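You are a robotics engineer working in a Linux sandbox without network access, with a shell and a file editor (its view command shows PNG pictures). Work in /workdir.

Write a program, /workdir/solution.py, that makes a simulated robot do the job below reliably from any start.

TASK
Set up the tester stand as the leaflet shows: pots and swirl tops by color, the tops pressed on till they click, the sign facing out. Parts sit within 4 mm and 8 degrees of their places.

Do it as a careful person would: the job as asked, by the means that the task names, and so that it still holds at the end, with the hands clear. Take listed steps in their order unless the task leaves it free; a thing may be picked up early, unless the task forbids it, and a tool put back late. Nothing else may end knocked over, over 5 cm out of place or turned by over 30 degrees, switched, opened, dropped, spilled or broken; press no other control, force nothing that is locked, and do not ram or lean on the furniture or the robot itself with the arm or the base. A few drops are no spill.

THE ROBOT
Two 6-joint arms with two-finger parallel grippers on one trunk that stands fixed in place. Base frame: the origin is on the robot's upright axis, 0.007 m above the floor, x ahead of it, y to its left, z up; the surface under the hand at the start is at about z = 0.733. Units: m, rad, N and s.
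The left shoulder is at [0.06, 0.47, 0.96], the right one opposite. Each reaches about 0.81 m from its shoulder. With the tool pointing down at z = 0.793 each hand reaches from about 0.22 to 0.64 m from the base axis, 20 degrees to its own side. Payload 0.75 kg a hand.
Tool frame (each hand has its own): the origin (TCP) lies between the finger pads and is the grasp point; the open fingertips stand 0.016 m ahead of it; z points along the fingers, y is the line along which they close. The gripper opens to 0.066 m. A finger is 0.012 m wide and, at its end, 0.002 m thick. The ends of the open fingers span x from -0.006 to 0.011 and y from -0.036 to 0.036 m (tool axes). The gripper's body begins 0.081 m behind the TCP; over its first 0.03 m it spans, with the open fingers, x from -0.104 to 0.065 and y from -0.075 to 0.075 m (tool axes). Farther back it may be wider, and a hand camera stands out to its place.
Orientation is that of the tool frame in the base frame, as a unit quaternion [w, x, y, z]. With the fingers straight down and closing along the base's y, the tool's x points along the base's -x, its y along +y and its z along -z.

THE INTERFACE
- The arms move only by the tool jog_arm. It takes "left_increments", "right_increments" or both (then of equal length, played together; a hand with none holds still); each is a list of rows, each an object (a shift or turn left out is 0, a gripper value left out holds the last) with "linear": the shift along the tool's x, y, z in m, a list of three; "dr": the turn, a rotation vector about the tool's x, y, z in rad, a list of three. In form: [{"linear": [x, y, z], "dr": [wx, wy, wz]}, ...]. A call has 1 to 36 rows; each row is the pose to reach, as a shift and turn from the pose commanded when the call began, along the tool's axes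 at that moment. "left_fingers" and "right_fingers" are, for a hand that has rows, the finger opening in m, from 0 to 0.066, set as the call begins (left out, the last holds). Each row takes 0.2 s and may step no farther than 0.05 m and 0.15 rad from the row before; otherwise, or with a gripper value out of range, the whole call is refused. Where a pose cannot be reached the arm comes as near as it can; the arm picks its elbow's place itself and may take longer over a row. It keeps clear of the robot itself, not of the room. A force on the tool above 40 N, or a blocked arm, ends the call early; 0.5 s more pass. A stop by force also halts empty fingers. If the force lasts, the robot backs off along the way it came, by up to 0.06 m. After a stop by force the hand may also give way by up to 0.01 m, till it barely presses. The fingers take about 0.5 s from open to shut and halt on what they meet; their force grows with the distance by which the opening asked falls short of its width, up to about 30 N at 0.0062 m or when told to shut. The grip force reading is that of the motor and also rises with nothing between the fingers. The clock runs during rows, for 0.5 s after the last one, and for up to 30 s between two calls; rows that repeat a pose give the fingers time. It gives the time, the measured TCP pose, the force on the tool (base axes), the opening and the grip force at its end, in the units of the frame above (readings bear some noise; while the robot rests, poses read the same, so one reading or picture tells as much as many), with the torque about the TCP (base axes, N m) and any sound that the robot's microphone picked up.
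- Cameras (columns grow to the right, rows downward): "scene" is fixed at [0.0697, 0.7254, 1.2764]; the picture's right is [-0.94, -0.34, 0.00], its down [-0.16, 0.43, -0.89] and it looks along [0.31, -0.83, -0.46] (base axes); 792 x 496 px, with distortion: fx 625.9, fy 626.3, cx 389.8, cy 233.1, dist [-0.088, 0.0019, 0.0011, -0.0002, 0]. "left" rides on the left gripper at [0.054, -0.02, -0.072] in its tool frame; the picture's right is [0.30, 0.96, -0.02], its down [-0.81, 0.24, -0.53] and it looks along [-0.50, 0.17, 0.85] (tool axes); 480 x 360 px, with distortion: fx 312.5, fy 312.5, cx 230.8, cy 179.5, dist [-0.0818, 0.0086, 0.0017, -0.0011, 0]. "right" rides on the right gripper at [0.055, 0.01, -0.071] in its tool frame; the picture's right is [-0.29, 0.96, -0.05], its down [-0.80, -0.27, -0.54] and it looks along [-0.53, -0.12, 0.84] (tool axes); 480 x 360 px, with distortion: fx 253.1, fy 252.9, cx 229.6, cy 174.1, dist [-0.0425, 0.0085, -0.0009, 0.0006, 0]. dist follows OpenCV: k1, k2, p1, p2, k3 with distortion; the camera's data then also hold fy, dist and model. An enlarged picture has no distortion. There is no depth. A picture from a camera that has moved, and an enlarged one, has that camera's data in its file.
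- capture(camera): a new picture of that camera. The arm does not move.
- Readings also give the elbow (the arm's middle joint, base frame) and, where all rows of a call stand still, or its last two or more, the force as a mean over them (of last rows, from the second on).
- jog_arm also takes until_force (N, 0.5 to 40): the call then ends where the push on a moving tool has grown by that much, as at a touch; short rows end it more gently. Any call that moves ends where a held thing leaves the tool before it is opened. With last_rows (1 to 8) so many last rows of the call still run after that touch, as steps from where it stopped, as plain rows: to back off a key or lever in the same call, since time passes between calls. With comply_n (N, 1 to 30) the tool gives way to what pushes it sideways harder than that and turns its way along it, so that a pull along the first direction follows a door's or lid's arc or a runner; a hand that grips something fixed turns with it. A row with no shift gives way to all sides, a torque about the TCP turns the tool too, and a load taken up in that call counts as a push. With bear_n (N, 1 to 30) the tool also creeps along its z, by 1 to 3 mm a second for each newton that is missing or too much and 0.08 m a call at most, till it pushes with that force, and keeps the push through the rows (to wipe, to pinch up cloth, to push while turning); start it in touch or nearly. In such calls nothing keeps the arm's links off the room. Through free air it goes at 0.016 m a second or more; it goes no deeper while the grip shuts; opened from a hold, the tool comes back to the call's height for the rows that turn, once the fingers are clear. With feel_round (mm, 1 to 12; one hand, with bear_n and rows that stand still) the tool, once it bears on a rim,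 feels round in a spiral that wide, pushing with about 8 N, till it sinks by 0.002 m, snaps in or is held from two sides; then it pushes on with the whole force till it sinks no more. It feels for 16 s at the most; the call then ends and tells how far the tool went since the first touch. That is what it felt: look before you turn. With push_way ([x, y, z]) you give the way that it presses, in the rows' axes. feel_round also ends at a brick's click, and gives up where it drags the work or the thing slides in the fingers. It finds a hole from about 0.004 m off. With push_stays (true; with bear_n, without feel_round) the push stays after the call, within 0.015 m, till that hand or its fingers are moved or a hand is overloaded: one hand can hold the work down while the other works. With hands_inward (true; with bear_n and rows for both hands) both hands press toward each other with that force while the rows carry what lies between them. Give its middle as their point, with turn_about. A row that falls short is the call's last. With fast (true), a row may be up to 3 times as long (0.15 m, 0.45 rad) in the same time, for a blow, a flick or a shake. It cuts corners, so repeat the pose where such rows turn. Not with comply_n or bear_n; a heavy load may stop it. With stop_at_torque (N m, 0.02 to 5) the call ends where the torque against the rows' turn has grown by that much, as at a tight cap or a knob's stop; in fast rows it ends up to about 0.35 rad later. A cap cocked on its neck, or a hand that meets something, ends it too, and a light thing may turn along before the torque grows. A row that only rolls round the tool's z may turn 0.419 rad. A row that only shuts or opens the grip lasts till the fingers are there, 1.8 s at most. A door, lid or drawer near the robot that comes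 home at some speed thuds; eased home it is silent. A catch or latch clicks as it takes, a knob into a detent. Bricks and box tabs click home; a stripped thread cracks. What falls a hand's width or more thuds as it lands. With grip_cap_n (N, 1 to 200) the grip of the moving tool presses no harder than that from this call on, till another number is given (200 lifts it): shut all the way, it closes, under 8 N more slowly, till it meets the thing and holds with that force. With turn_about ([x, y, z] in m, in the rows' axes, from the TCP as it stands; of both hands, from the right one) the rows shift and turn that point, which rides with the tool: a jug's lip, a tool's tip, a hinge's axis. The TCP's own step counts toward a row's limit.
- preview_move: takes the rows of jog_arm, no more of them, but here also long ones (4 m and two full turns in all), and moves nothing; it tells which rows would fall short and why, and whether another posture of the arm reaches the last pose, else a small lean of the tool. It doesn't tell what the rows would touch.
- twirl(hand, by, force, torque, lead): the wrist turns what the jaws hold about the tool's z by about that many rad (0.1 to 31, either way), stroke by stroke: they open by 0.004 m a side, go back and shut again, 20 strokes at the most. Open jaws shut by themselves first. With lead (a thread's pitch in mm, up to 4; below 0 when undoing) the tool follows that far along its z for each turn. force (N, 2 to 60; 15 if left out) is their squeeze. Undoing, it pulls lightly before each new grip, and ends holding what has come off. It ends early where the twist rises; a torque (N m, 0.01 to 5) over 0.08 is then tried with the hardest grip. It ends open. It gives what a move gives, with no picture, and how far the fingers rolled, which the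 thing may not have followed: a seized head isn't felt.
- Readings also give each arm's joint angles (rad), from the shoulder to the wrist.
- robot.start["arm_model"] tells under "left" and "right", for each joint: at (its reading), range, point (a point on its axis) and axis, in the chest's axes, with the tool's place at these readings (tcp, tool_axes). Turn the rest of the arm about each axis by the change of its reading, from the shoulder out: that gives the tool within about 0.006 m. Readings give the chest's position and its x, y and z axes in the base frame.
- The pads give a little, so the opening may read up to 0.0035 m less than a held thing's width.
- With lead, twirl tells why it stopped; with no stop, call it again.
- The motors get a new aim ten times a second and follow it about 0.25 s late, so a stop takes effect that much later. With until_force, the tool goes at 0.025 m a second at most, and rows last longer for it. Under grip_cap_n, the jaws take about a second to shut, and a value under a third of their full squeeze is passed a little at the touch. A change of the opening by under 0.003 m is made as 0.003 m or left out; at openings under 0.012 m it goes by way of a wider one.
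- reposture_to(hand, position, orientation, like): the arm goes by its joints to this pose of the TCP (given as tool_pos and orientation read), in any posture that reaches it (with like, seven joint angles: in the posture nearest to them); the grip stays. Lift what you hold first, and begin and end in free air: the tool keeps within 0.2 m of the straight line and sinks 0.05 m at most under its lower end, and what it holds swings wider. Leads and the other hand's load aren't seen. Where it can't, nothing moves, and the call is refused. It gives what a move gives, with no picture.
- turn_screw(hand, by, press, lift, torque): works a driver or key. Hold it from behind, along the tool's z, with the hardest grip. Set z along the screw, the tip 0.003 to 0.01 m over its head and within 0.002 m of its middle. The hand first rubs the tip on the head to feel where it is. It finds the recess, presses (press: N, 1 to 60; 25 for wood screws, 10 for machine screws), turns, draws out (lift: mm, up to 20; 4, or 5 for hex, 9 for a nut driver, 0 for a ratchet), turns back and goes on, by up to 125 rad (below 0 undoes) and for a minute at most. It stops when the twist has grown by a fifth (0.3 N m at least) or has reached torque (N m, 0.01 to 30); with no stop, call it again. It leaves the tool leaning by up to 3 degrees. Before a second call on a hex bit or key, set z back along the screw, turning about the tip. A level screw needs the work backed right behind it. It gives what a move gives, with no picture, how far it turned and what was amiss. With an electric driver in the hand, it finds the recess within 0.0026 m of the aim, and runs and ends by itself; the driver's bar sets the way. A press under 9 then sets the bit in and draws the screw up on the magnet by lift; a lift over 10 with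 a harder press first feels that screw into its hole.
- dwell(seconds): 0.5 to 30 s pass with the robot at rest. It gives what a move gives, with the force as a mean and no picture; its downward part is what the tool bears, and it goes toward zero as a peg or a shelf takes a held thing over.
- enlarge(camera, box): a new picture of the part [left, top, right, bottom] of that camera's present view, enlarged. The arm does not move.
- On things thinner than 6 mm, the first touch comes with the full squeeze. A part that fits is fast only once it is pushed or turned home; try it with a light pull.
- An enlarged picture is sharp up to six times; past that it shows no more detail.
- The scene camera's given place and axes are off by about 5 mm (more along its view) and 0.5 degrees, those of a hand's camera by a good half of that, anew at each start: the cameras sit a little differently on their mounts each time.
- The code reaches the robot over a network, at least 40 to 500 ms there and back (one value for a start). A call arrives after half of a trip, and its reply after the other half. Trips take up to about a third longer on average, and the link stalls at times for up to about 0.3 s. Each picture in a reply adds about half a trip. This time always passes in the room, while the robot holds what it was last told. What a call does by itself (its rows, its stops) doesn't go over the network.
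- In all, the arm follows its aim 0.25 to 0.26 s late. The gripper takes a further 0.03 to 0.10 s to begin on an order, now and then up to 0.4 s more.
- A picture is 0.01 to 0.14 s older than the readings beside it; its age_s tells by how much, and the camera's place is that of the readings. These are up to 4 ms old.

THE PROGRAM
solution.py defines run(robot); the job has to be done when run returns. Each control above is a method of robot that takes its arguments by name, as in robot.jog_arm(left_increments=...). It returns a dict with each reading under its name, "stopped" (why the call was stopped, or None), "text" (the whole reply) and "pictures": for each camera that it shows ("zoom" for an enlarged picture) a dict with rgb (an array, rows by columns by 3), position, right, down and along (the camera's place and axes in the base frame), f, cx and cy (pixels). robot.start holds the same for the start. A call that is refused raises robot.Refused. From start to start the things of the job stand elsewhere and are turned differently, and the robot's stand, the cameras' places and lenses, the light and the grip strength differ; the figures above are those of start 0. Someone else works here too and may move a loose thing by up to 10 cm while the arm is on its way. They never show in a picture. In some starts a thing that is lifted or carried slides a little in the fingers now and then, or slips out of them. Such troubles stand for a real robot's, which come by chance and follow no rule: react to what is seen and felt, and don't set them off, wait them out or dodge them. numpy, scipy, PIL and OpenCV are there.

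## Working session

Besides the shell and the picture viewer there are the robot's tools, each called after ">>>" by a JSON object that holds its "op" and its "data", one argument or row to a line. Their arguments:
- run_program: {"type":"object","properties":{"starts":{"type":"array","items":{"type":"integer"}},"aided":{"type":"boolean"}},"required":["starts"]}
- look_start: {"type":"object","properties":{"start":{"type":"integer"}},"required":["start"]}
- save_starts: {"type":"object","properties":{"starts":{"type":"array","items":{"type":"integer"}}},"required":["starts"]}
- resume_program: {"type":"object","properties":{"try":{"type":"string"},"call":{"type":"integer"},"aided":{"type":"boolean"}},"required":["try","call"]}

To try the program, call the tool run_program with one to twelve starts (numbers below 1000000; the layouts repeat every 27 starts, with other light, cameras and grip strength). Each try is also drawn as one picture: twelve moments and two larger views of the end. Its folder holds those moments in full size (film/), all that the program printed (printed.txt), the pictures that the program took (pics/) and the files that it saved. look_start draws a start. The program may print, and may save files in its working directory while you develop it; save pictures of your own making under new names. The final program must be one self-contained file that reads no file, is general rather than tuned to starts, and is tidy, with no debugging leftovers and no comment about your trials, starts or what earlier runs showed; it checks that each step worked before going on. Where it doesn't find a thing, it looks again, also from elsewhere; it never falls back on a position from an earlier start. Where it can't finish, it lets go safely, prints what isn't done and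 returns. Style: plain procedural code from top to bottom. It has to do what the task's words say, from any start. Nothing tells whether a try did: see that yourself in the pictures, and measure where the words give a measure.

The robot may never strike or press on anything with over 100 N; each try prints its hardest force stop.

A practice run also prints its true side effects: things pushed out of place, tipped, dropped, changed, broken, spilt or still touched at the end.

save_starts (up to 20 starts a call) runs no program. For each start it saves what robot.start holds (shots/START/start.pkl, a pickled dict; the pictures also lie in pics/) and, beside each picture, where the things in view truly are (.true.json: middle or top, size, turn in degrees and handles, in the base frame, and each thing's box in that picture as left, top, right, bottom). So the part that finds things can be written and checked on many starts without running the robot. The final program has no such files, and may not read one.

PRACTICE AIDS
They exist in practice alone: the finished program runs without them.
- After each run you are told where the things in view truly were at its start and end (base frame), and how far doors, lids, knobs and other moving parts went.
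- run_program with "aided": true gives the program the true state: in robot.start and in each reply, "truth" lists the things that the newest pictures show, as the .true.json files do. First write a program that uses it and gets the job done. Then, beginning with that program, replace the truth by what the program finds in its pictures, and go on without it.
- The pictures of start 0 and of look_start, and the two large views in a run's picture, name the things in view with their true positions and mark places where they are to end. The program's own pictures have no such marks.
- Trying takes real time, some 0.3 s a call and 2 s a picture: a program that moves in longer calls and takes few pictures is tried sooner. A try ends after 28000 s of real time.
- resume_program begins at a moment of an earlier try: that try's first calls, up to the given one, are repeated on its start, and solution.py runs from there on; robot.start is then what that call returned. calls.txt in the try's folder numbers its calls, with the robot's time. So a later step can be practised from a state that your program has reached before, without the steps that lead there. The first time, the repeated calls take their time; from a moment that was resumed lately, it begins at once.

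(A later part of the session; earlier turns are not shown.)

```bash
cd /workdir && cat src/d_filter.py src/e_see.py
```

```text
# ---------------------------------------------------------------- what is known, and how well

def value(name):
    return world["mean"][world["slots"][name]]


def scaled(millimetres):
    return np.multiply(millimetres, MM * value("size")[0])


def believe(name, mean, spread):
    """Starts the estimate of a group of states afresh."""
    if name not in world["slots"]:
        world["slots"][name] = slice(len(world["mean"]), len(world["mean"]) + len(spread))
        world.update(mean=np.pad(world["mean"], (0, len(spread))), cov=np.pad(world["cov"], (0, len(spread))))
    slot = world["slots"][name]
    world["mean"][slot] = mean
    world["cov"][slot] = world["cov"][:, slot] = 0
    doubt(name, spread)


def doubt(name, spread):
    slot = world["slots"][name]
    world["cov"][slot, slot] += np.diag(np.square(spread))


def leeway(millimetres, degrees):
    return np.r_[np.ones(3) * millimetres * MM, np.ones(3) * np.radians(degrees)]


def put(name, on, p, R, slack, spread=None):
    """The thing now rides on another. It is known to within the spread, and may get moved by the slack."""
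    p0, R0 = pose(on)
    things[name] = {"on": on, "axes": R0.T @ R, "slack": slack, "clicked": False}
    believe(name, np.r_[R0.T @ (p - p0), 0, 0, 0], slack if spread is None else spread)


def frame(name, posture):
    """Place and axes in the base frame, and the twist that a unit of each state gives them."""
    twist = np.zeros((6, len(world["mean"])))
    if name == "table":
        twist[2, world["slots"][name]] = 1
        return value(name) * UP, EYE, twist
    if name in HANDS:
        p, R, points, axes = forward(name, posture[name]["reading"] + value(name + " joints"))
        twist[:, world["slots"][name + " joints"]] = np.c_[np.cross(points, axes), axes].T
        return p, R, twist
    p, R, twist = frame(things[name]["on"], posture)
    p = p + R @ value(name)[:3]
    twist[:, world["slots"][name]] = np.block([[R, np.cross(p, R.T).T], [0 * R, R]])
    return p, R @ rot(value(name)[3:]) @ things[name]["axes"], twist


def pose(name, posture=arms):
    return frame(name, posture)[:2]


def seat(name, stand=None):
    """Where the part's foot belongs, and the stand's axes."""
    p, R = stand or pose("stand")
    if name == "sign":
        return p + R @ scaled([0, SLOT_Y, DECK]), R
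    along = PITCH * (COLOURS.index(name.split()[0]) - 2)
    return p + R @ scaled([along, RING_Y, DECK + SHOULDER * (name in TOPS)]), R


def set_up(robot):
    for record in (arms, things, world):
        record.clear()
    world.update(robot=robot, mean=np.zeros(0), cov=np.zeros((0, 0)), slots={}, clutter=np.zeros((0, 3)),
                 lost={}, searches=[], heard="", pulls=0, drags=0)
    believe("table", 0.74, [0.012])
    believe("size", 1, [0.05])
    for hand in HANDS:
        set_up_arm(robot.start, hand)
        believe(hand + " joints", 0, np.radians([0.6, 0.5, 0.6, 1.5, 1.2, 2.8]))
        p, R = tool(hand)
        lens, axes = camera_pose(robot.start["pictures"][hand])
        arms[hand]["mount"] = R.T @ (lens - p), R.T @ axes
        put(hand + " fingers", hand, p - R @ PINCH, R, leeway(0.3, 0))
        put(hand + " bracket", hand, lens, axes, leeway(2.5, 0.25))
        put(hand + " camera", hand + " bracket", lens, axes, leeway(0.2, 0.06))


# ---------------------------------------------------------------- shapes

def lathe(profile, x=0, y=0):
    """Points on circles, each given as radius and height."""
    angles = np.linspace(0, 2 * np.pi, 40, endpoint=False)
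    return np.vstack([np.c_[x + r * np.cos(angles), y + r * np.sin(angles), z + 0 * angles] for r, z in profile])


def grid(*ranges):
    return np.stack(np.meshgrid(*ranges, indexing="ij"), -1).reshape(-1, len(ranges)).astype(float)


def piece(colour, level, rough, *hulls):
    """What the convex hulls have in common: how strongly it is coloured (0 white, -1 unknown)
    and how true its outline is, in mm (0 leaves the outline out)."""
    return {"colour": colour, "level": level, "rough": rough * MM, "hulls": hulls}


def make_shapes():
    shapes = {"stand": [piece(0, -1, 0, grid([x - 13, x + 13], [SLOT_Y - 6, SLOT_Y + 6], [DECK, SLOT_TOP]))
                        for x in range(-52, 53, 26)],
              "sign": [piece(GREEN, level, rough, grid([-SIGN_WIDTH / 2, SIGN_WIDTH / 2], [y], [0, SIGN_HEIGHT]))
                       for y, level, rough in ((-1.6, 1, 0.5), (1.6, 0, 0))]}
    for colour, (pot, top) in enumerate(zip(POTS, TOPS)):
        at = PITCH * (colour - 2), RING_Y
        shapes["stand"] += [piece(colour, 1, 0.4, lathe([(22.4, DECK), (22.4, DECK + 7)], *at)),
                            piece(colour, 0, 0.6, lathe([(18.1, DECK)], *at), lathe([(18.1, DECK + 7.1)], *at))]
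        shapes[pot] = [piece(colour, 1, 0.4, lathe([(RADIUS, 0), (RADIUS, SHOULDER)])),
                       piece(colour, 1, 0.6, lathe([(13, SHOULDER), (13, 24.5)])),
                       piece(colour, 0, 0.4, lathe([(10.5, 24.8)]))]
        shapes[top] = [piece(colour, 1, 0.4, lathe([(RADIUS, 0), (RADIUS, 10)])),
                       piece(colour, 1, 1.5, lathe([(16.3, 10), (16.3, 14), (14, 18)])),
                       piece(colour, 0.6, 2.5, lathe([(14, 18), (11, 25), (2, 36)]))]
    return shapes


SHAPES = make_shapes()


def shape(name, posture):
    """The thing's pieces and the length of their unit."""
    if kind(name) != "fingers":
        return SHAPES.get(name, []), scaled(1)
    tip, waist = grid([-1.2, 8.7], [-0.1, 1.7], [16]), grid([-10.3, 14.3], [2.4, 13.2], [-10])
    root, base = grid([-16, 18], [3, 17], [-25]), grid([-24, 26], [4, 20], [-48])
    gap = np.array([0, posture[things[name]["on"]]["opening"] / MM / 2, 0])
    return [piece(DARK, level, rough, (np.vstack(ends) + gap) * [1, side, 1]) for side in (-1, 1)
            for level, rough, *ends in ((1, 0.2, tip, waist), (1, 0, waist, root), (-1, 0, root, base))], MM


# ---------------------------------------------------------------- pictures

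def camera_pose(picture):
    axes = np.transpose([picture["right"], picture["down"], picture["along"]])
    return np.array(picture["position"]), rot(rotvec(axes))


def grow(mask, pixels):
    return cv2.dilate(mask.astype(np.uint8), cv2.getStructuringElement(cv2.MORPH_ELLIPSE, (2 * pixels + 1,) * 2)) > 0


def develop(hand, picture):
    """Straightens and white-balances a picture and splits it into the kit's colours and the fingers' black."""
    lens, axes = camera_pose(picture)
    offset, mount = arms[hand]["mount"]
    p, R, _, _ = forward(hand, arms[hand]["reading"])
    step = joint_step(hand, arms[hand]["reading"], lens - axes @ mount.T @ offset - p, rotvec(axes @ mount.T @ R.T), 0.01)
    arms[hand]["reading"] = arms[hand]["reading"] + step
    K = np.array([[picture["f"], 0, picture["cx"]], [0, picture.get("fy", picture["f"]), picture["cy"]], [0, 0, 1]])
    rgb = cv2.undistort(picture["rgb"], K, np.array(picture.get("dist", [0] * 5), float)).astype(np.float32)
    some = rgb[::4, ::4].reshape(-1, 3)
    rgb /= np.median(some[some.min(axis=1) >= np.percentile(some.min(axis=1), 70)], axis=0)
    red, green, blue = cv2.split(rgb)
    low, high = np.minimum.reduce([red, green, blue]), np.maximum.reduce([red, green, blue])
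    a, b = red - (green + blue) / 2, 0.866 * (green - blue)
    chroma, hue = np.hypot(a, b), np.arctan2(cv2.GaussianBlur(b, (0, 0), 1), cv2.GaussianBlur(a, (0, 0), 1))
    off_hue = np.abs((hue - HUES[:, None, None] + np.pi) % (2 * np.pi) - np.pi) / HUE_WIDTHS[:, None, None]
    tints = np.clip(3 - 2 * off_hue, 0, 1) * chroma / (high + 0.25)
    black = cv2.morphologyEx(np.uint8((high < 0.3) & (chroma < 0.06)), cv2.MORPH_OPEN, np.ones((5, 5)))
    black = cv2.morphologyEx(black, cv2.MORPH_CLOSE, np.ones((45, 45))) & (high < 0.55) & (chroma < 0.09)  # with its sheen
    return {"camera": hand + " camera", "posture": {each: dict(arms[each]) for each in HANDS},
            "rgb": rgb,  # DEBUG
            "f": K.diagonal()[:2], "centre": K[:2, 2], "black": grow(black, 4), "nearest": off_hue.argmin(axis=0),
            "tints": np.float32([*tints, np.clip(0.5 - high, 0, 0.3)]), "shade": np.float32(chroma / 2 - low)}


def project(view, camera, points):
    inside = (points - camera[0]) @ camera[1]
    return inside[..., :2] / np.maximum(inside[..., 2:], MM) * view["f"] + view["centre"], inside[..., 2]


def ground(view, pixel, height):
    """The point at this height over the table that the pixel shows."""
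    lens, axes = pose(view["camera"], view["posture"])
    ray = axes @ np.r_[(pixel - view["centre"]) / view["f"], 1]
    return lens + ray * (value("table") + height - lens[2]) / min(ray[2], -0.01)


def pixels_at(image, pixels, outside):
    """The values of a picture of labels at these pixels."""
    u, v = np.moveaxis(np.round(pixels).astype(int), -1, 0)
    inside = (u >= 2) & (v >= 2) & (u < image.shape[1] - 2) & (v < image.shape[0] - 2)
    return np.where(inside, image[v * inside, u * inside], outside)


def draw(view):
    """The pieces of all known things as the picture should show them, and which of them each pixel shows."""
    camera, size = pose(view["camera"], view["posture"]), view["black"].shape[::-1]
    drawn = [dict(piece(0, 0, 0), name=None, distance=np.inf)]
    for name in things:
        pieces, unit = shape(name, view["posture"])
        p, R = pose(name, view["posture"]) if pieces else camera
        for each in pieces:
            points = p + unit * np.array(each["hulls"]) @ R.T
            pixels, depth = project(view, camera, points)
            if depth.min() > 0.01 and (pixels[0].max(axis=0) > 0).all() and (pixels[0].min(axis=0) < size).all():
                corners = [cv2.convexHull(np.float32(hull), returnPoints=False)[:, 0] for hull in pixels]
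                drawn.append(dict(each, name=name, distance=norm(points.mean(axis=(0, 1)) - camera[0]),
                                  hulls=[hull[index] for hull, index in zip(points, corners)],
                                  polygons=[np.float32(hull[index]) for hull, index in zip(pixels, corners)]))
    drawn.sort(key=lambda each: -each["distance"])
    labels = np.zeros(view["black"].shape, np.uint8)
    for label, each in enumerate(drawn[1:], 1):
        masks = [cv2.fillConvexPoly(0 * labels, np.int32(np.round(polygon * 8)), label, shift=3) for polygon in each["polygons"]]
        labels = np.maximum(labels, masks[0] & masks[-1])
    return drawn, labels


def correlate(seen, meant, clear, reach):
    """The best correlation of a template with the clear part of a picture, and the shift that gives it."""
    window = grow(meant > 0.2, 7)
    x, y, w, h = cv2.boundingRect(np.uint8(window))

    def slide(image, template):
        image = np.pad(image, reach)[y:y + h + 2 * reach, x:x + w + 2 * reach]
        return cv2.matchTemplate(image, np.float32(template[y:y + h, x:x + w]), cv2.TM_CCORR)

    count, seen_sum, meant_sum = np.maximum(slide(clear, window), 1), slide(clear * seen, window), slide(clear, meant)
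    seen_spread = slide(clear * seen ** 2, window) - seen_sum ** 2 / count + 0.0003 * count
    meant_spread = slide(clear, meant ** 2) - meant_sum ** 2 / count + 0.02 * np.sum(clear * meant ** 2)
    scores = (slide(clear * seen, meant) - seen_sum * meant_sum / count) / np.sqrt(np.abs(seen_spread * meant_spread))
    far = np.linspace(-1, 1, 2 * reach + 1) ** 2
    _, score, _, best = cv2.minMaxLoc(scores - 0.1 * (far + far[:, None]))
    return score, np.array(best) - reach


def match(view, name, radius=0.025):
    """For each colour of the thing and of what rides on it: how well the picture shows it near its believed
    place (up to 1), the shift in pixels at which it does, and the area in view, in square metres."""
    drawn, labels = draw(view)
    level, colour = (np.array([each[key] for each in drawn], np.float32)[labels] for key in ("level", "colour"))
    mine = [each["level"] > 0 and name in (each["name"], things[each["name"]]["on"]) for each in drawn]
    own = np.array(mine)[labels]
    clear = ~grow((level != 0) & ~own, 2) & ~(view["black"] & (kind(name) != "fingers"))
    scores, shifts, areas = np.zeros(DARK + 1), np.zeros((DARK + 1, 2)), np.full(DARK + 1, 1e-12)
    for each, distance in {each["colour"]: each["distance"] for each in itertools.compress(drawn, mine)}.items():
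        pixel, meant, seen = distance / view["f"][0], level * own * (colour == each), np.minimum(view["tints"][each], 0.4)
        zoom = min(1, pixel / (1.5 * MM))
        if np.sum(meant * clear) * zoom ** 2 < 25:
            continue
        if name == "sign":
            seen = cv2.morphologyEx(seen, cv2.MORPH_CLOSE, np.ones((int(0.012 / pixel) | 1,) * 2))
        seen, meant, mask = (cv2.resize(np.float32(image), None, fx=zoom, fy=zoom, interpolation=cv2.INTER_AREA)
                             for image in (seen, meant, clear))
        areas[each] = np.sum(mask * (meant > 0.3)) * (pixel / zoom) ** 2
        seen, meant = (cv2.GaussianBlur(image, (0, 0), 0.8) for image in (seen, meant))
        if meant.max() > 0.3:
            scores[each], shift = correlate(seen, meant, mask, int(radius * zoom / pixel) + 1)
            shifts[each] = shift / zoom
    return scores, shifts, areas


def outline(view, name, showing):
    """Points on the outline of the colours that are showing, where it stands out against white:
    place, outward normal, colour, roughness."""
    drawn, labels = draw(view)
    rows = [np.zeros((0, 7))]
    for each in drawn:
        if each["name"] == name and each["rough"] and showing[each["colour"]]:
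            for hull, polygon in zip(each["hulls"], each["polygons"]):
                sides = np.roll(polygon, -1, axis=0) - polygon
                run = np.r_[0, np.cumsum(norm(sides))]
                marks = np.arange(1, run[-1] - 0.5, max(3, run[-1] / 64))
                along = sides[np.searchsorted(run, marks, "right") - 1]
                normals = along[:, ::-1] * [1, -1] / norm(along)[:, None] * (1 if each["level"] else -1)
                points = np.transpose([np.interp(marks, run, np.r_[column, column[0]]) for column in hull.T])
                rows.append(np.c_[points, normals, np.tile([each["colour"], each["rough"]], (len(marks), 1))])
    rows = np.vstack(rows)
    pixels = project(view, pose(view["camera"], view["posture"]), rows[:, :3])[0]
    probes = pixels + np.multiply.outer([-2.5, -1.3, 1.6, 3], rows[:, 3:5])
    shown = pixels_at(labels, probes, 0)
    own = np.array([each["name"] == name and each["level"] > 0 for each in drawn])
    white = np.array([each["level"] == 0 for each in drawn])
    hidden = pixels_at(view["black"] & (kind(name) != "fingers"), probes[1:], True).any(axis=0)
    rows = rows[own[shown[:2]].all(axis=0) & white[shown[2:]].all(axis=0) & ~hidden]
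    return rows[:, :3], rows[:, 3:5], rows[:, 5].astype(int), rows[:, 6]


def edges(view, pixels, normals, colours, striped, reach):
    """How far out along each normal the colour really ends, and whether it does."""
    steps = np.arange(-reach - 4, reach + 4.1, 0.5)
    lines = np.float32(pixels[:, None] + steps[:, None] * normals[:, None])
    tint = sum(cv2.remap(view["tints"][each], lines, None, cv2.INTER_LINEAR) * (colours == each)[:, None]
               for each in set(colours))
    tint[striped] = np.maximum.accumulate(tint[striped, ::-1], axis=1)[:, ::-1]
    drop = (tint[:, 5:-11] - 1.6 * tint[:, 12:-4]) * (1 - 0.4 * np.abs(steps[8:-8]) / reach)
    offsets, between = steps[drop.argmax(axis=1) + 8], steps[1:] - 0.25
    slope = np.minimum(np.diff(cv2.remap(view["shade"], lines, None, cv2.INTER_LINEAR)), 0) ** 2 + 1e-9
    for _ in range(3):
        weights = slope * np.clip(2.5 - np.abs(between - offsets[:, None]), 0, 1)
        offsets = weights @ between / weights.sum(axis=1)
    return offsets, drop.max(axis=1) > 0.06


def sight(view, name, may_move=False):
    """Fits the thing's outline to the picture and, if it fits, takes that into the filter."""
    scores, shifts, areas = match(view, name)
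    note(view, name, score=np.average(scores, weights=areas))  # DEBUG
    if np.sum(scores > 0.55) < np.clip(np.sum(areas > 0.0002), 1, 2):
        return False
    believe("blur", -0.2, [0.3])
    before, firm = world["mean"], world["cov"].copy()
    doubt(name, things[name]["slack"])
    loose, fits = world["cov"], False
    for reach in (0, 8, 6, 4, 3, 3):
        points, normals, colours, rough = outline(view, name, scores > 0.5)
        if len(points) < 14:
            fits = False
            break
        lens, axes, camera_twist = frame(view["camera"], view["posture"])
        origin, _, twist = frame(name, view["posture"])
        pixels, depth = project(view, (lens, axes), points)
        sigma = np.hypot(1, rough * view["f"][0] / depth)
        if reach:
            reach = int(reach * max(1, 0.6 * MM * view["f"][0] / np.median(depth)))
            miss, found = edges(view, pixels, normals, colours, rough > 2 * MM, reach)
            weights = found / (1 + (miss / np.maximum(0.6 * sigma, reach / 4)) ** 2) / sigma ** 2
            fits = np.average(found & (np.abs(miss) < 1.3 * sigma), weights=sigma ** -2) > 0.6
            note(view, name, pixels=pixels, normals=normals, miss=miss, found=found, sigma=sigma, points=points)  # DEBUG
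        else:
            miss, weights = np.sum(normals * shifts[colours], axis=1), 0.05 / sigma ** 2
        slopes = np.c_[normals * view["f"], -np.sum(normals * (pixels - view["centre"]), axis=1)] @ axes.T / depth[:, None]
        growth = np.sum(slopes * (points - origin), axis=1) / value("size") * (name in SHAPES)
        G = np.c_[slopes, np.cross(points, slopes), growth, np.ones(len(points))]
        A = np.vstack([twist - camera_twist] + [np.eye(len(before))[world["slots"][key]] for key in ("size", "blur")])
        information, pull = G.T * weights @ G, G.T * weights @ (miss + G @ A @ (world["mean"] - before))
        gains = [cov @ A.T @ np.linalg.inv(np.eye(8) + information @ A @ cov @ A.T) for cov in (firm, loose)]
        world["mean"] = before + gains[1] @ pull
    world.update(mean=before, cov=firm)
    if not fits:  # what is on the stand may show too little outline; then its colour in the right place will do
        pixel = norm(pose(name, view["posture"])[0] - pose(view["camera"], view["posture"])[0]) / view["f"][0]
        return ("stand" in (name, things[name]["on"]) and np.average(scores, weights=areas) > 0.85
                and np.average(norm(shifts), weights=areas) * pixel < 2.5 * MM)
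    moved = bool(pull @ A @ (gains[1] - gains[0]) @ pull > 16)
    note(view, name, chi=pull @ A @ (gains[1] - gains[0]) @ pull)  # DEBUG
    if moved and not may_move:
        return False
    cov = (firm, loose)[moved]
    cov = cov - gains[moved] @ information @ A @ cov
    world.update(mean=before + gains[moved] @ pull, cov=(cov + cov.T) / 2)
    return True


def study(view, wanted):
    """Takes in the wanted things, and others that have kept their places; gives the names of those seen."""
    believe(view["camera"], 0, things[view["camera"]]["slack"])
    others = [name for name in SHAPES if name not in wanted and not is_seated(name)]
    return [name for name in [*wanted, *others] if name in things and sight(view, name, name in wanted)]


def snap(hand):
    return develop(hand, world["robot"].capture(camera=hand)["pictures"][hand])
```

```bash
cd /workdir && cat src/f_plan.py src/g_find.py
```

```text
# ---------------------------------------------------------------- room for the hand

def make_solids():
    rings = [lathe([(22, DECK + 7)], PITCH * index, RING_Y)[::4] for index in range(-2, 3)]
    return {"pot": lathe([(17, 0), (17, 10), (17, 20), (10, 25)])[::3],
            "top": lathe([(17, 0), (17, 10), (15, 18), (11, 27), (3, 36)])[::3],
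            "sign": grid(np.linspace(-0.5, 0.5, 11) * SIGN_WIDTH, [0], np.linspace(0, SIGN_HEIGHT, 10)),
            "stand": np.vstack([grid(np.linspace(-150, 150, 26), np.linspace(-55, 55, 8), [DECK]), *rings,
                                grid(np.linspace(-65, 65, 12), [SLOT_Y - 6, SLOT_Y + 6], [SLOT_TOP])])}


SOLIDS = make_solids()
# The gripper as boxes in the tool frame, in mm: ranges of x, |y| and z. A finger's y counts from its pad.
FINGER_BOXES = np.array([[[-4, 11], [0, 5], [8, 16]], [[-8, 13], [0, 11], [-4, 8]], [[-13, 16], [0, 16], [-16, -4]],
                         [[-24, 26], [0, 20], [-45, -16]], [[-32, 32], [0, 24], [-70, -45]]])
BODY_BOXES = np.array([[[-38, 35], [-80, 80], [-115, -66]], [[30, 70], [-40, 40], [-115, -70]],
                       [[-115, -30], [-30, 30], [-160, -88]], [[-45, 45], [-45, 45], [-230, -110]]])
GRIPPER = np.vstack([grid(*np.linspace(*box.T, 3).T) for box in (*FINGER_BOXES, *FINGER_BOXES * [[1], [-1], [1]], *BODY_BOXES)])


def solid(name):
    p, R = pose(name)
    return p + scaled(SOLIDS[kind(name)]) @ R.T


def obstacles(*but):
    """Points on everything that stands on the table."""
    return np.vstack([world["clutter"]] + [solid(name) for name in things if name in SHAPES
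                                           and name not in but and things[name]["on"] not in HANDS])


def gripper(p, R):
    """Points on a gripper at this pose."""
    return p + (GRIPPER * MM - PINCH) @ R.T


def in_the_way(hand):
    """The obstacles, the other hand and what that holds."""
    held = arms[OTHER[hand]]["holds"]
    return np.vstack([obstacles(), gripper(*tool(OTHER[hand]))] + ([solid(held)] if held else []))


def clearance(p, R, opening, points, load=()):
    """For each of the poses, the gap between the gripper and the points, the table or the robot's body."""
    boxes = np.vstack([FINGER_BOXES * MM + [[0], [opening / 2], [0]], BODY_BOXES * MM, *load])
    middles, halves = boxes.mean(axis=2) - PINCH, np.diff(boxes)[..., 0] / 2
    gaps = []
    for place, axes in zip(np.broadcast_to(p, (len(R), 3)), R):
        near = (points[norm(points - place) < 0.2] - place) @ axes
        near[:, 1] = np.abs(near[:, 1])
        beyond = np.abs(near[:, None] - middles) - halves
        lowest = place[2] + middles @ [axes[2, 0], -abs(axes[2, 1]), axes[2, 2]] - halves @ np.abs(axes[2])
        fixed = min(lowest.min() - value("table")[0] + 0.01, (gripper(place, axes)[:, ::2] - LEDGE).max(axis=1).min())
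        gaps.append(np.min(norm(np.maximum(beyond, 0)) + np.minimum(beyond.max(axis=2), 0), initial=fixed))
    return np.array(gaps)


def strain(hand, p, R):
    """How awkward the poses are: a stretched arm, a straight wrist, a joint near its stop."""
    q, (low, high) = inverse(hand, p, R), arms[hand]["limits"] + value(hand + " joints")
    margin = np.minimum(q - low, high - q).min(axis=-1)
    terms = [(0.9 - q[..., 2]) / 0.4, (0.5 - np.abs(q[..., 4])) / 0.15, (0.1 - margin) / 0.05, np.abs(q[..., 3]) / 1.2,
             np.abs(q[..., 5]) / 3]
    return np.where((q[..., 2] < 0.34) | (margin < 0.02), NEVER, np.sum(np.maximum(terms, 0) ** 2, axis=0))


def trouble(hand, p, R, opening, points, room=0.012):
    """Strain and want of room for each of the poses."""
    p = np.broadcast_to(p, (len(R), 3))
    cost = strain(hand, p, R)
    able = cost < 12
    gaps = clearance(p[able], R[able], opening, points)
    cost[able] += 6 * np.maximum(1 - gaps / room, 0) ** 2 + 10 * (gaps < 0)
    return np.where(able, cost, NEVER)


def leaning(azimuth, lean):
    """Tool axes that point down, and by the lean toward the azimuth."""
    return about(2, azimuth) @ about(1, np.pi - lean)


def travel(hand, p, R, fingers=None):
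    """Goes to the pose, over whatever is in the way."""
    arm, points = arms[hand], in_the_way(hand)
    here, axes = tool(hand)
    load = []
    if arm["holds"]:
        held = (solid(arm["holds"]) - tool(hand)[0]) @ tool(hand)[1] + PINCH
        load = [[np.c_[held.min(axis=0), held.max(axis=0)]]]
    ways = []
    for level in min(here[2], p[2]) + np.array([0, 0.03, 0.06, 0.1, 0.15, 0.2]):
        path = route(hand, [(np.maximum(here, [-9, -9, level]), axes), (np.maximum(p, [-9, -9, level]), R), (p, R)], 0.03)
        places, turns = zip(*(forward(hand, q)[:2] for q in path))
        gaps = clearance(np.array(places), turns, max(fingers or 0, arm["opening"]), points, load)
        ways.append((gaps.min(), path))
        if gaps.min() > min(0.025, gaps[0] - MM, gaps[-1] - MM):
            break
    follow(hand, max(ways, key=lambda way: way[0])[1], fingers)


def park(hand):
    p = np.array([0.31, 0.44 * SIDE[hand], value("table")[0] + 0.26])
    if norm(tool(hand)[0] - p) > 0.04:
        travel(hand, p, leaning(0, 0))


def aim(hand, target, distance, turn=0, lean=0):
    """Takes a picture of the target, with the hand turned and leaning about as wished (degrees)."""
    offset, mount = arms[hand]["mount"]
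    turns, leans, distances = grid(turn + np.arange(-40, 41, 20), np.arange(-30, 51, 10), distance * np.array([1, 1.2, 1.5])).T
    R = leaning(heading(target - arms[hand]["shoulder"]) + np.radians(turns), np.radians(leans))
    p = target - R @ offset - distances[:, None] * (R @ mount @ [0, -0.15, 1])
    cost = trouble(hand, p, R, WIDE, in_the_way(hand), 0.06) + 100 * (p[:, 2] < value("table") + 0.1)
    best = np.argmin(cost + ((turns - turn) / 20) ** 2 + ((leans - lean) / 15) ** 2 + 10 * distances / distance)
    travel(hand, p[best], R[best], None if arms[hand]["holds"] else WIDE)
    return snap(hand)


# ---------------------------------------------------------------- finding things

def patches(view, colour, height, widths):
    """The middles, at this height, of the patches of a colour that no known thing accounts for."""
    drawn, labels = draw(view)
    known = grow(np.array([each["level"] > 0 for each in drawn])[labels], 3) | view["black"]
    mask = np.uint8((view["tints"][colour] > 0.09) & (view["nearest"] == colour) & ~known)
    mask = cv2.morphologyEx(cv2.morphologyEx(mask, cv2.MORPH_OPEN, np.ones((2, 2))), cv2.MORPH_CLOSE, np.ones((5, 5)))
    lens, axes = pose(view["camera"], view["posture"])
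    middles = []
    for contour in cv2.findContours(mask, cv2.RETR_EXTERNAL, cv2.CHAIN_APPROX_SIMPLE)[0]:
        moments = cv2.moments(cv2.convexHull(contour))
        if moments["m00"] > 80:
            p = ground(view, np.array([moments["m10"], moments["m01"]]) / moments["m00"], scaled(height))
            width = np.sqrt(moments["m00"]) * (p - lens) @ axes[:, 2] / view["f"][0] / MM
            if widths[0] < width < widths[1] and 0.1 < p[0] < 0.9 and abs(p[1]) < 0.7:
                middles.append(p)
    return middles


def guess_stand(view):
    """Rows of patches in the rings' colours and spacing."""
    heights = [DECK + 4 + 10 * sum(is_seated(name) for name in pair) for pair in zip(POTS, TOPS)]
    spots = [(colour, p[:2]) for colour in range(5) for p in patches(view, colour, heights[colour], (25, 70))]
    for (first, a), (last, b) in itertools.combinations(spots, 2):
        step = (b - a) / max(last - first, 1)
        if last - first >= 3 and abs(norm(step) / scaled(PITCH) - 1) < 0.2:
            count = len({colour for colour, p in spots if norm(a + (colour - first) * step - p) < 0.015})
            R = about(2, heading(step))
            if count >= 4:
                yield count / 5, np.r_[a + (2 - first) * step, value("table")] - scaled(RING_Y) * R[:, 1], R


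def on_table(name, p, R):
    """Puts the thing on the table, with the slack that it has there."""
    if name == "stand":
        put(name, "table", p, R, leeway([10, 10, 0], [0, 0, 4]))
    elif name == "sign":
        put(name, "table", p, R, leeway([10, 10, 1], [1, 0.5, 8]))
    elif R[2, 2] > 0.99 and p[2] < value("table") + 0.005:
        put(name, "table", np.r_[p[:2], value("table")], EYE, leeway([10, 10, 0], 0))
    else:
        put(name, "table", p, R, leeway([10, 10, 3], 12))


def likeness(view, name, p, R):
    """The score and the refined pose of a thing that is tried out near this pose."""
    kept = dict(things), world["mean"].copy(), world["cov"].copy(), dict(world["slots"])
    on_table(name, p, R)
    score, shift, area = (each.sum(axis=0) for each in match(view, name, 0.015))
    things.clear()
    things.update(kept[0])
    world.update(mean=kept[1], cov=kept[2], slots=kept[3])
    if area < (0.003 if name == "sign" else 0.0006):
        return 0, p, R
    pixel = project(view, pose(view["camera"], view["posture"]), p)[0]
    return score, ground(view, pixel + shift, p[2] - value("table")), R


def guess_sign(view):
    for p in patches(view, GREEN, 6 + SIGN_HEIGHT / 2, (50, 140)):
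        foot, away = p - scaled(SIGN_HEIGHT / 2) * UP, heading(p - pose(view["camera"], view["posture"])[0])
        yield max((likeness(view, "sign", foot, about(2, away + np.radians(turn))) for turn in range(-150, -29, 15)),
                  key=lambda guess: guess[0])


def resting(name, spot, R):
    """The pose of a part that lies at the spot with these axes."""
    points = scaled(SOLIDS[kind(name)]) @ R.T
    return spot - np.r_[points[:, :2].mean(axis=0), points[:, 2].min()], R


def guess_part(view, name, fallen):
    """Patches that look more like this part than like the other part of its colour."""
    colour = COLOURS.index(name.split()[0])
    for floor in (0, DECK)[:1 + fallen]:
        for p in patches(view, colour, floor + 14, (22, 55)):
            if (floor > 0) != over_stand(p):
                continue
            best = {}
            for each in {name, *itertools.filterfalse(is_seated, (POTS[colour], TOPS[colour]))}:
                lying = [*about(2, np.arange(12) * np.pi / 6) @ about(1, TOPPLED[kind(each)])] + [about(1, np.pi)] * (each in POTS)
                best[each] = max((likeness(view, each, *resting(each, p - scaled(14) * UP, R)) for R in [EYE] + lying * fallen),
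                                 key=lambda guess: guess[0])
            if best[name][0] >= max(guess[0] for guess in best.values()):
                yield best[name]


def over_stand(p):
    foot, R = pose("stand")
    return bool((np.abs((p - foot) @ R)[:2] < scaled([150, 55])).all())


def is_seated(name):
    return name in things and things[name]["on"] == "stand"


def in_view(view, name):
    return match(view, name, 0)[2].sum() > 0.0005


def find(name, views, fallen=False):
    """Puts the thing where most of the pictures show it, if its outline fits there."""
    family = {each: things.pop(each) for each in list(things) if name in (each, things[each]["on"])}
    guesses = [(*guess, view) for view in views for guess in (
        guess_stand(view) if name == "stand" else guess_sign(view) if name == "sign" else guess_part(view, name, fallen))]
    log("guesses", name, [(round(float(g[0]), 2), np.round(g[1][:2], 2).tolist(), int(round(g[2][2, 2]))) for g in guesses])  # DEBUG
    things.update(family)
    guesses = [guess for guess in guesses if guess[0] > (0.7 if name == "sign" else 0.76)]
    support = [score / 10 + sum((other[0] - 0.7) ** 2 for other in guesses if norm(other[1] - p) < 0.03)
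               for score, p, _, _ in guesses]
    for index in np.argsort(support)[::-1][:4]:
        _, p, R, view = guesses[index]
        on_table(name, p, R)
        if sight(view, name, True):
            return True
        if name not in family:
            del things[name]
    return False


def map_clutter(views):
    """Other coloured things: columns on the table through which hardly any picture shows white."""
    points = grid(np.arange(0.2, 0.9, 0.01), np.arange(-0.7, 0.7, 0.01), value("table") + np.linspace(0.01, 0.13, 7))
    seen, bare = np.zeros((2, len(points)))
    for view in views:
        drawn, labels = draw(view)
        known = grow(np.array([each["name"] in SHAPES for each in drawn])[labels], 4)
        strange = cv2.morphologyEx(np.uint8((view["tints"][:DARK].max(axis=0) > 0.15) & ~known), cv2.MORPH_CLOSE, np.ones((11, 11)))
        pixels, depth = project(view, pose(view["camera"], view["posture"]), points)
        marks = pixels_at(np.where(view["black"], 0, 2 - strange), pixels, 0) * (depth > 0.03)
        seen, bare = seen + (marks == 1), bare + (marks == 2)
    taken = np.logical_and.accumulate(((seen >= 2) & (bare < seen / 4)).reshape(-1, 7), axis=1)
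    world["clutter"] = points[taken.ravel()]


def take_stock(views):
    """Finds everything in the first pictures. They are gone through twice, the second time from a better guess."""
    spreads = {name: np.sqrt(world["cov"].diagonal()[slot]) for name, slot in world["slots"].items()}
    if not find("stand", views):
        raise Setback("the stand is nowhere to be seen")
    for view in views:
        study(view, [view["camera"].replace("camera", "fingers")])
    world["lost"] = {name: pose("stand")[0] for name in PARTS if not find(name, views)}
    spreads.update({name: things[name]["slack"] for name in things})
    for name, spread in spreads.items():
        believe(name, value(name), spread)
    for view in views:
        study(view, [view["camera"].replace("camera", "fingers")])
    world.update(field=cv2.convexHull(np.float32(obstacles()[:, :2])), home=pose("stand"))
    map_clutter(views)
    log("stock", value("table"), value("size"), *[err(n) for n in ("stand", "sign")], list(world["lost"]))  # DEBUG


def sweep(shift=0):
    """Pictures of the whole table by each hand in turn."""
    views = []
    for hand in HANDS:
        park(OTHER[hand])
        for x, y, distance, turn, lean in ((0.58, 0.33, 0.42, 0, 0), (0.55, 0.22, 0.36, 50, 0), (0.34, 0.28, 0.4, 20, -20),
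                                           (0.45, 0, 0.38, 0, -10), (0.47, 0.05, 0.3, -40, 20), (0.47, 0, 0.3, 40, 10)):
            target = np.r_[x + shift, (y + shift) * SIDE[hand], value("table")]
            views.append(aim(hand, target, distance, turn * SIDE[hand], lean))
    return views


def nearer_hand(p):
    return min(HANDS, key=lambda hand: norm(p - arms[hand]["shoulder"]) + bool(arms[hand]["holds"]))


def lose(name):
    """Notes that the thing has to be looked for."""
    world["lost"][name] = pose(name)[0]
    if name != "stand":
        del things[name]


def search(name):
    """Looks round the place where the thing was last, and then all over the table."""
    last, views = np.r_[world["lost"][name][:2], value("table")], []
    hand, found = nearer_hand(last), False
    world["searches"].append(name)
    if world["searches"].count(name) % 3:
        park(OTHER[hand])
        views = [aim(hand, last, 0.3, turn, -5) for turn in (-30, 30)]
        found = find(name, views, True)
    if not found:
        views += sweep(0.02 * (len(world["searches"]) % 3 - 1))
        if not find(name, views, True):
            raise Setback(f"the {name} is nowhere to be seen")
    for view in views:
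        study(view, [name])
    del world["lost"][name]
    world["clutter"] = world["clutter"][norm(world["clutter"][:, None] - solid(name)).min(axis=1) > 0.025]
    log("found", err(name))  # DEBUG


def look(view, *names):
    """Takes in a picture that must show the named things."""
    held = [arm["holds"] for arm in arms.values() if arm["holds"] in POTS + TOPS]
    for name in held:
        doubt(name, leeway([0.4, 0.1, 0.4], [0.3, 1, 0.3]))
    seen = study(view, [*names, *held])
    log("look", *[f"{err(n)} {n in seen} {view['notes'][n]['score']:.2f} chi{view['notes'][n].get('chi', -1):.0f};" for n in [*names, *held]], [n for n in ("stand", "sign") if n in seen and n not in names])  # DEBUG
    for name in names:
        if is_seated(name) and not (name in seen and in_place(name)):
            check_seats([name])
            raise Setback(f"the {name} needed a second look")
        if name not in seen:
            lose(name)
            raise Setback(f"the {name} is not where it was")


def facing(hand, foot, axes):
    """The turn of the hand, in degrees, that lets its camera see the print of a sign at this pose."""
    askew = np.degrees(heading(about(2, -heading(foot - arms[hand]["shoulder"])) @ axes[:, 1]))
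    return (askew - np.clip(askew, -35, 35)) * (abs(askew) < 145)


def in_place(name):
    (p, R), (foot, axes) = pose(name), seat(name)
    return norm(p - foot) < 3.5 * MM and R[2, 2] > np.cos(np.radians(7)) and (name != "sign" or R[:, 1] @ axes[:, 1] > 0.99)


def views_of_seat(name):
    foot, axes = seat(name)
    hands = sorted(HANDS, key=lambda hand: norm(foot - 0.3 * axes[:, 1] * (name == "sign") - arms[hand]["shoulder"]))
    for hand, turn in itertools.product(hands, (0, 30)):
        if not arms[hand]["holds"]:
            park(OTHER[hand])
            yield aim(hand, foot + 0.03 * UP, 0.26, turn * SIDE[hand] + facing(hand, foot, axes) * is_seated("sign"), 10)


def check_seats(names, views=()):
    """Looks, from several sides if need be, whether the parts sit right; one that doesn't is to be done anew."""
    seen = set()
    while names:
        name = names[-1]
        for view in itertools.chain(views, views_of_seat(name)):
            seen.update(study(view, ["stand", *names]))
            log("check", "stand" in seen, *[f"{err(n)} {n in seen} {view['notes'][n]['score']:.2f} off{np.round((pose(n)[0] - seat(n)[0]) @ seat(n)[1] * 1000, 1)};" for n in names[::-1]])  # DEBUG
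            names = [each for each in names if not (seen >= {"stand", each} and in_place(each))]
            if name not in names:
                break
        else:
            if seen >= {"stand", name}:
                on_table(name, *pose(name))
            else:
                lose(name if "stand" in seen else "stand")
            raise Setback(f"the {name} is not seen to sit right")
```

```bash
cd /workdir && cat src/h_parts.py
```

```text
# ---------------------------------------------------------------- pots and tops

GRIP_HEIGHT = {"pot": 15.5, "top": 7.5}
LEANS = np.radians([-135, -90, -45, -35, 0, 10, 20, 28, 36, 45, 55, 90, 135])  # between the tool and the part's axis
HANDLING = 4  # the cost of taking a thing up once more
ON_RIM = np.radians(38)
CONE_WIDTH, CONE_HEIGHT = 16.5, 24.5  # where fingers that are this far apart meet a top's swirl, in mm


def gape():
    """The opening that passes a pot or a top."""
    return scaled(2 * RADIUS) + 0.012


def grasp(hand, name, foot, axes, lean):
    """The least troublesome way to hold the part at this pose with this lean: cost, pinch point, tool axes."""
    p = foot + scaled(GRIP_HEIGHT[kind(name)]) * axes[:, 2]
    way, tilt = heading(axes[:, 2]), np.arccos(np.clip(axes[2, 2], -1, 1))
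    first = heading(p - arms[hand]["shoulder"]) - way if tilt < 0.3 else 0
    R = about(2, way) @ about(1, tilt) @ leaning(first + np.arange(24) * np.pi / 12, lean)
    R = R[(np.abs(R[:, 2, 1]) < 0.2) & (R[:, 2, 2] < -0.5)]
    if not len(R):
        return NEVER, p, EYE
    points = obstacles(name)
    points = points[(norm((points - p)[:, :2]) > scaled(25)) | (points[:, 2] > p[2] + scaled(1))]
    cost = trouble(hand, p, R, gape(), points) + 2 * (R[:, 2, 2] + 1)
    return cost.min(), p, R[cost.argmin()]


def free_spots(name):
    """Clear places on the table, between the things that were found on it."""
    spots = grid(np.arange(0.2, 0.7, 0.03), np.arange(-0.33, 0.34, 0.03), value("table"))
    spots = spots[[cv2.pointPolygonTest(world["field"], tuple(spot[:2].tolist()), False) > 0 for spot in spots]]
    room = np.minimum(norm(spots[:, None, :2] - obstacles(name)[:, :2]).min(axis=1), 0.08)
    chosen = []
    for index in np.argsort(0.1 * np.abs(spots[:, 1]) - room):
        if room[index] > 0.045 and all(norm(spots[index] - spot) > 0.05 for spot in chosen):
            chosen.append(spots[index])
    return chosen[:30]


def ways_to_rest(name, spot):
    """The part's poses at the spot: upright, and for one that has fallen over also on its side, or on its rim,
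    from which it drops upright."""
    holder = things[name]["on"]
    fallen = abs(lean_in(holder)) > 1.05 if holder in HANDS else pose(name)[1][2, 2] < 0.7
    away = about(2, heading(spot - arms[nearer_hand(spot)]["shoulder"]))
    return [resting(name, spot, away @ about(1, tilt)) for tilt in [0] + [-TOPPLED[kind(name)], ON_RIM] * bool(fallen)]


def near_side(name):
    """The pose to reach for: the part's own, or a little short of it if it stands at the end of the arm's reach."""
    foot, axes = pose(name)
    hand = nearer_hand(foot)
    out = about(2, heading(foot - arms[hand]["shoulder"]))
    feet = foot - np.outer(np.arange(16) * MM, out[:, 0])
    costs = strain(hand, feet + out @ scaled([2, 0, GRIP_HEIGHT[kind(name)]]), out @ leaning(0, np.radians(55)))
    return feet[np.argmax(costs < NEVER)], axes


def plan(name):
    """The hand and lean to take the part with, and where to set it down: None for its seat, or a pose on the
    table from which it can go on, in the other hand or the right way up."""
    present = [(hand, lean_in(hand)) for hand in HANDS if arms[hand]["holds"] == name]
    holds = present + list(itertools.product(HANDS, LEANS))
    places = [near_side(name), seat(name)]
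    costs = [[grasp(hand, name, *place, lean)[0] for hand, lean in holds] for place in places]
    if present:
        costs[0] = [0] + [NEVER] * (len(holds) - 1)
    if np.add(*costs).min() > np.min(costs, axis=1).sum() + HANDLING:
        places += [place for spot in free_spots(name) for place in ways_to_rest(name, spot)]
        costs += [[grasp(hand, name, *place, lean)[0] for hand, lean in holds] for place in places[2:]]
    costs = np.array(costs)
    hops = (costs[:, None] + costs).min(axis=2) + HANDLING
    to_go = np.where(np.arange(len(places)) == 1, 0, NEVER)
    for _ in range(3):
        to_go = np.minimum(to_go, (hops + to_go).min(axis=1))
    goal = 1 + np.argmin((hops[0] + to_go)[1:])
    log("plan", name, holds[np.argmin(costs[0] + costs[goal])], goal, places[goal][0], costs[[0, goal], np.argmin(costs[0] + costs[goal])], to_go[0])  # DEBUG
    if to_go[0] >= NEVER:
        raise Setback(f"there is no way to bring the {name} to its place")
    return *holds[np.argmin(costs[0] + costs[goal])], places[goal] if goal > 1 else None


def in_hand(hand):
    """The held thing's foot and axes, seen from the pinch point in the tool's axes."""
    (p, R), (foot, axes) = tool(hand), pose(arms[hand]["holds"])
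    return R.T @ (foot - p), R.T @ axes


def lean_in(hand):
    """The lean with which the part is held; the nearest of the usual ones, if that is close."""
    axis = in_hand(hand)[1][:, 2]
    lean = np.arctan2(-axis[0], -axis[2])
    return next((usual for usual in LEANS if abs(usual - lean) < 0.06), lean)


def has_hold(hand, name):
    opening = arms[hand]["opening"]
    return 0.8 * MM < opening < 18 * MM if name == "sign" else abs(opening - scaled(2 * RADIUS) + 2 * MM) < 6 * MM


def pick(hand, name, lean):
    park(OTHER[hand])
    _, p, R = grasp(hand, name, *near_side(name), lean)
    travel(hand, p + 0.042 * UP, R, gape())
    for height, tolerance in ((0.018, 2 * MM), (0, 1.2 * MM)):
        look(snap(hand), name)
        planned, p = p, near_side(name)[0] + scaled(GRIP_HEIGHT[kind(name)]) * pose(name)[1][:, 2]
        if norm(p - planned) > 0.008:
            raise Setback(f"the {name} has been moved")
        servo(hand, p + height * UP, R, tolerance, tolerance + height / 6)
    if norm(tool(hand)[0] - p) > 0.004:
        raise Setback(f"the fingers did not get round the {name}")
    grip(hand, 0)
    if not has_hold(hand, name):
        lose(name)
        raise Setback(f"the fingers missed the {name}")
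    (p, R), (foot, axes) = tool(hand), pose(name)
    off_centre = (foot + scaled(GRIP_HEIGHT[kind(name)]) * axes[:, 2] - p) @ R[:, 1]
    put(name, hand, foot - off_centre * R[:, 1], axes, leeway([4, 0.5, 4], [3, 12, 3]), leeway([0.7, 0.4, 0.7], 1.5))
    arms[hand]["holds"] = name
    rise(hand, 0.04)
    look(snap(hand))


def carrying(hand, foot, axes, R):
    """The tool pose, near the axes R, that holds the part at this foot and along these axes' z."""
    offset, held = in_hand(hand)
    R = rot(np.cross(R @ held[:, 2], axes[:, 2])) @ R
    return foot - R @ offset, R


def hover(hand, foot, axes):
    """Brings the held part a little over this pose; gives the tool's axes."""
    cost, _, R = grasp(hand, arms[hand]["holds"], foot, axes, lean_in(hand))
    if cost >= NEVER:
        raise Setback(f"the {arms[hand]['holds']} can't be set down as it is held")
    p, R = carrying(hand, foot, axes, R)
    park(OTHER[hand])
    travel(hand, p + 0.03 * UP, R)
    return R


def let_go(hand, opening):
    arms[hand]["holds"] = None
    bear(hand, joints(hand), 0 * UP)
    grip(hand, opening)


def step_back(hand):
    p, R = tool(hand)
    follow(hand, route(hand, [(p + 0.03 * UP, R), (p + 0.04 * UP - 0.025 * R[:, 2], R)], 0.012))


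def set_aside(hand, name, foot, axes):
    R = hover(hand, foot, axes)
    look(snap(hand))
    p, R = carrying(hand, foot, axes, R)
    servo(hand, p + MM * UP, R, 4 * MM, tries=6)
    if tool(hand)[0][2] > p[2] + 0.007:
        world["clutter"] = np.vstack([world["clutter"], foot])
        raise Setback(f"the {name} did not come down on the table")
    on_table(name, *(resting(name, np.r_[foot[:2], value("table")], EYE) if axes[2, 2] > 0.7 else pose(name)))
    let_go(hand, gape())
    step_back(hand)
    look(snap(hand), name)


def put_down(hand):
    """Sets what the hand holds on a clear place of the table."""
    name = arms[hand]["holds"]
    spots = free_spots(name)
    park(OTHER[hand])
    if name == "sign":
        spot = min(spots[:10], key=lambda spot: abs(norm((spot - arms[hand]["shoulder"])[:2]) - 0.55))
        R = leaning(heading(spot - arms[hand]["shoulder"]), 0.8) @ about(2, np.pi / 2)
        lowest = min((solid(name) - tool(hand)[0]) @ tool(hand)[1] @ R[2])
        travel(hand, spot + (0.06 - lowest) * UP, R)
        move(hand, spot - lowest * UP, R, 0.005)
        lose(name)
        let_go(hand, WIDE)
        step_back(hand)
    else:
        places = [place for spot in spots for place in ways_to_rest(name, spot)]
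        set_aside(hand, name, *min(places, key=lambda place: grasp(hand, name, *place, lean_in(hand))[0]))


def clicked():
    return "snap" in world["heard"] or "click" in world["heard"]


def press(hand, p, R, most, give):
    """Pushes straight down, harder and harder, till the top clicks or the fingers slide down it."""
    arm, sideways = arms[hand], np.zeros(3)
    for force in range(9, most + 9, 3):
        here, axes = tool(hand)
        if clicked() or norm(arm["force"]) > most or here[2] < p[2] - give:
            break
        step = joint_step(hand, joints(hand), (p - here) * [1, 1, 0], rotvec(R @ axes.T))
        bear(hand, joints(hand) + step, sideways - force * UP)
        sideways += arm["force"] * [0.5, 0.5, 0]
        log("press", force, np.round((tool(hand)[0] - p) @ about(2, heading(-R[:, 0])) * 1000, 1), arm["force"], arm["opening"], round(np.degrees(np.arcsin(-R[2, 0]))))  # DEBUG


def on_stand(name):
    put(name, "stand", *seat(name), leeway(3, 6), leeway([0.7, 0.7, 0.4], 0.7))


def set_in(hand, name):
    """Sets a pot into its ring, or a top on to its pot and presses it as hard as the grip allows."""
    below = [name.replace("top", "pot")] * (name in TOPS)
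    R = hover(hand, *seat(name))
    view = snap(hand)
    look(view, "stand", *[pot for pot in below if in_view(view, pot)])
    foot, axes = seat(name)
    for pot in below:
        foot[:2] = (pose(pot)[0] + scaled(SHOULDER) * pose(pot)[1][:, 2])[:2]
    p, level = carrying(hand, foot, axes, R)
    if norm((p - tool(hand)[0])[:2]) > 0.012 or norm(rotvec(level @ R.T)) > 0.12:
        raise Setback(f"the {name} or the stand has shifted")
    rim, world["heard"] = scaled(4.3 if below else 7), ""
    for _ in range(3):
        servo(hand, p + (rim + 3 * MM) * UP, level, 0.8 * MM)
        servo(hand, p + 0.3 * rim * UP, level, 2.5 * MM, tries=3, sink=5 * MM)
        doubt("stand", leeway([0.3, 0.3, 0], [0, 0, 0.1]))
        if tool(hand)[0][2] < p[2] + 0.72 * rim:
            break
    else:
        raise Setback(f"the {name} catches on the rim")
    if below and not DBG.get("cone"):  # DEBUG
        pass  # DEBUG
        press(hand, p, level, 15, 1.6 * MM)
    on_stand(name)
    let_go(hand, gape() - 0.002)
    things[name]["clicked"] = clicked()
    step_back(hand)
    check_seats([name], [snap(hand)])


def press_home(name):
    """Presses a top that stands on its pot by its swirl, which the fingers cannot slide past."""
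    (cost, p, R), hand = min(((grasp(hand, name, *seat(name), lean), hand) for hand in HANDS for lean in LEANS),
                             key=lambda option: option[0][0])
    park(OTHER[hand])
    travel(hand, p + 0.05 * UP, R, gape())
    look(snap(hand), "stand", name)
    if norm((pose(name)[0] - p)[:2]) > 0.008:
        raise Setback("the stand has been moved")
    corner = R @ [np.clip(-13 * R[2, 0], -6.5, 6.5), 0, 2] * MM  # the fingertips' lowest
    p = pose(name)[0] + scaled(CONE_HEIGHT) * UP - corner
    grip(hand, scaled(CONE_WIDTH))
    servo(hand, p + 0.014 * UP, R, 2 * MM, 4 * MM, tries=6)
    servo(hand, p + 0.006 * UP, R, 1.2 * MM, 2 * MM, tries=6)
    servo(hand, p + MM * UP, R, 2.5 * MM, tries=1)
    world["heard"] = ""
    doubt("stand", leeway([0.3, 0.3, 0], [0, 0, 0.1]))
    try:
        press(hand, p, R, 29, 0.007)
        bear(hand, joints(hand), 0 * UP)
    finally:
        things[name]["clicked"] = clicked()
    grip(hand, gape())
    step_back(hand)
    check_seats([name], [snap(hand)])
    if not things[name]["clicked"]:
        raise Setback(f"the {name} did not click")


def advance_part(name):
    """Moves the part once, to its seat or to a place on the way."""
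    hand, lean, aside = plan(name)
    if not arms[hand]["holds"]:
        pick(hand, name, lean)
        if lean_in(hand) != lean:
            aside = plan(name)[2]
    if aside:
        set_aside(hand, name, *aside)
    else:
        set_in(hand, name)
```

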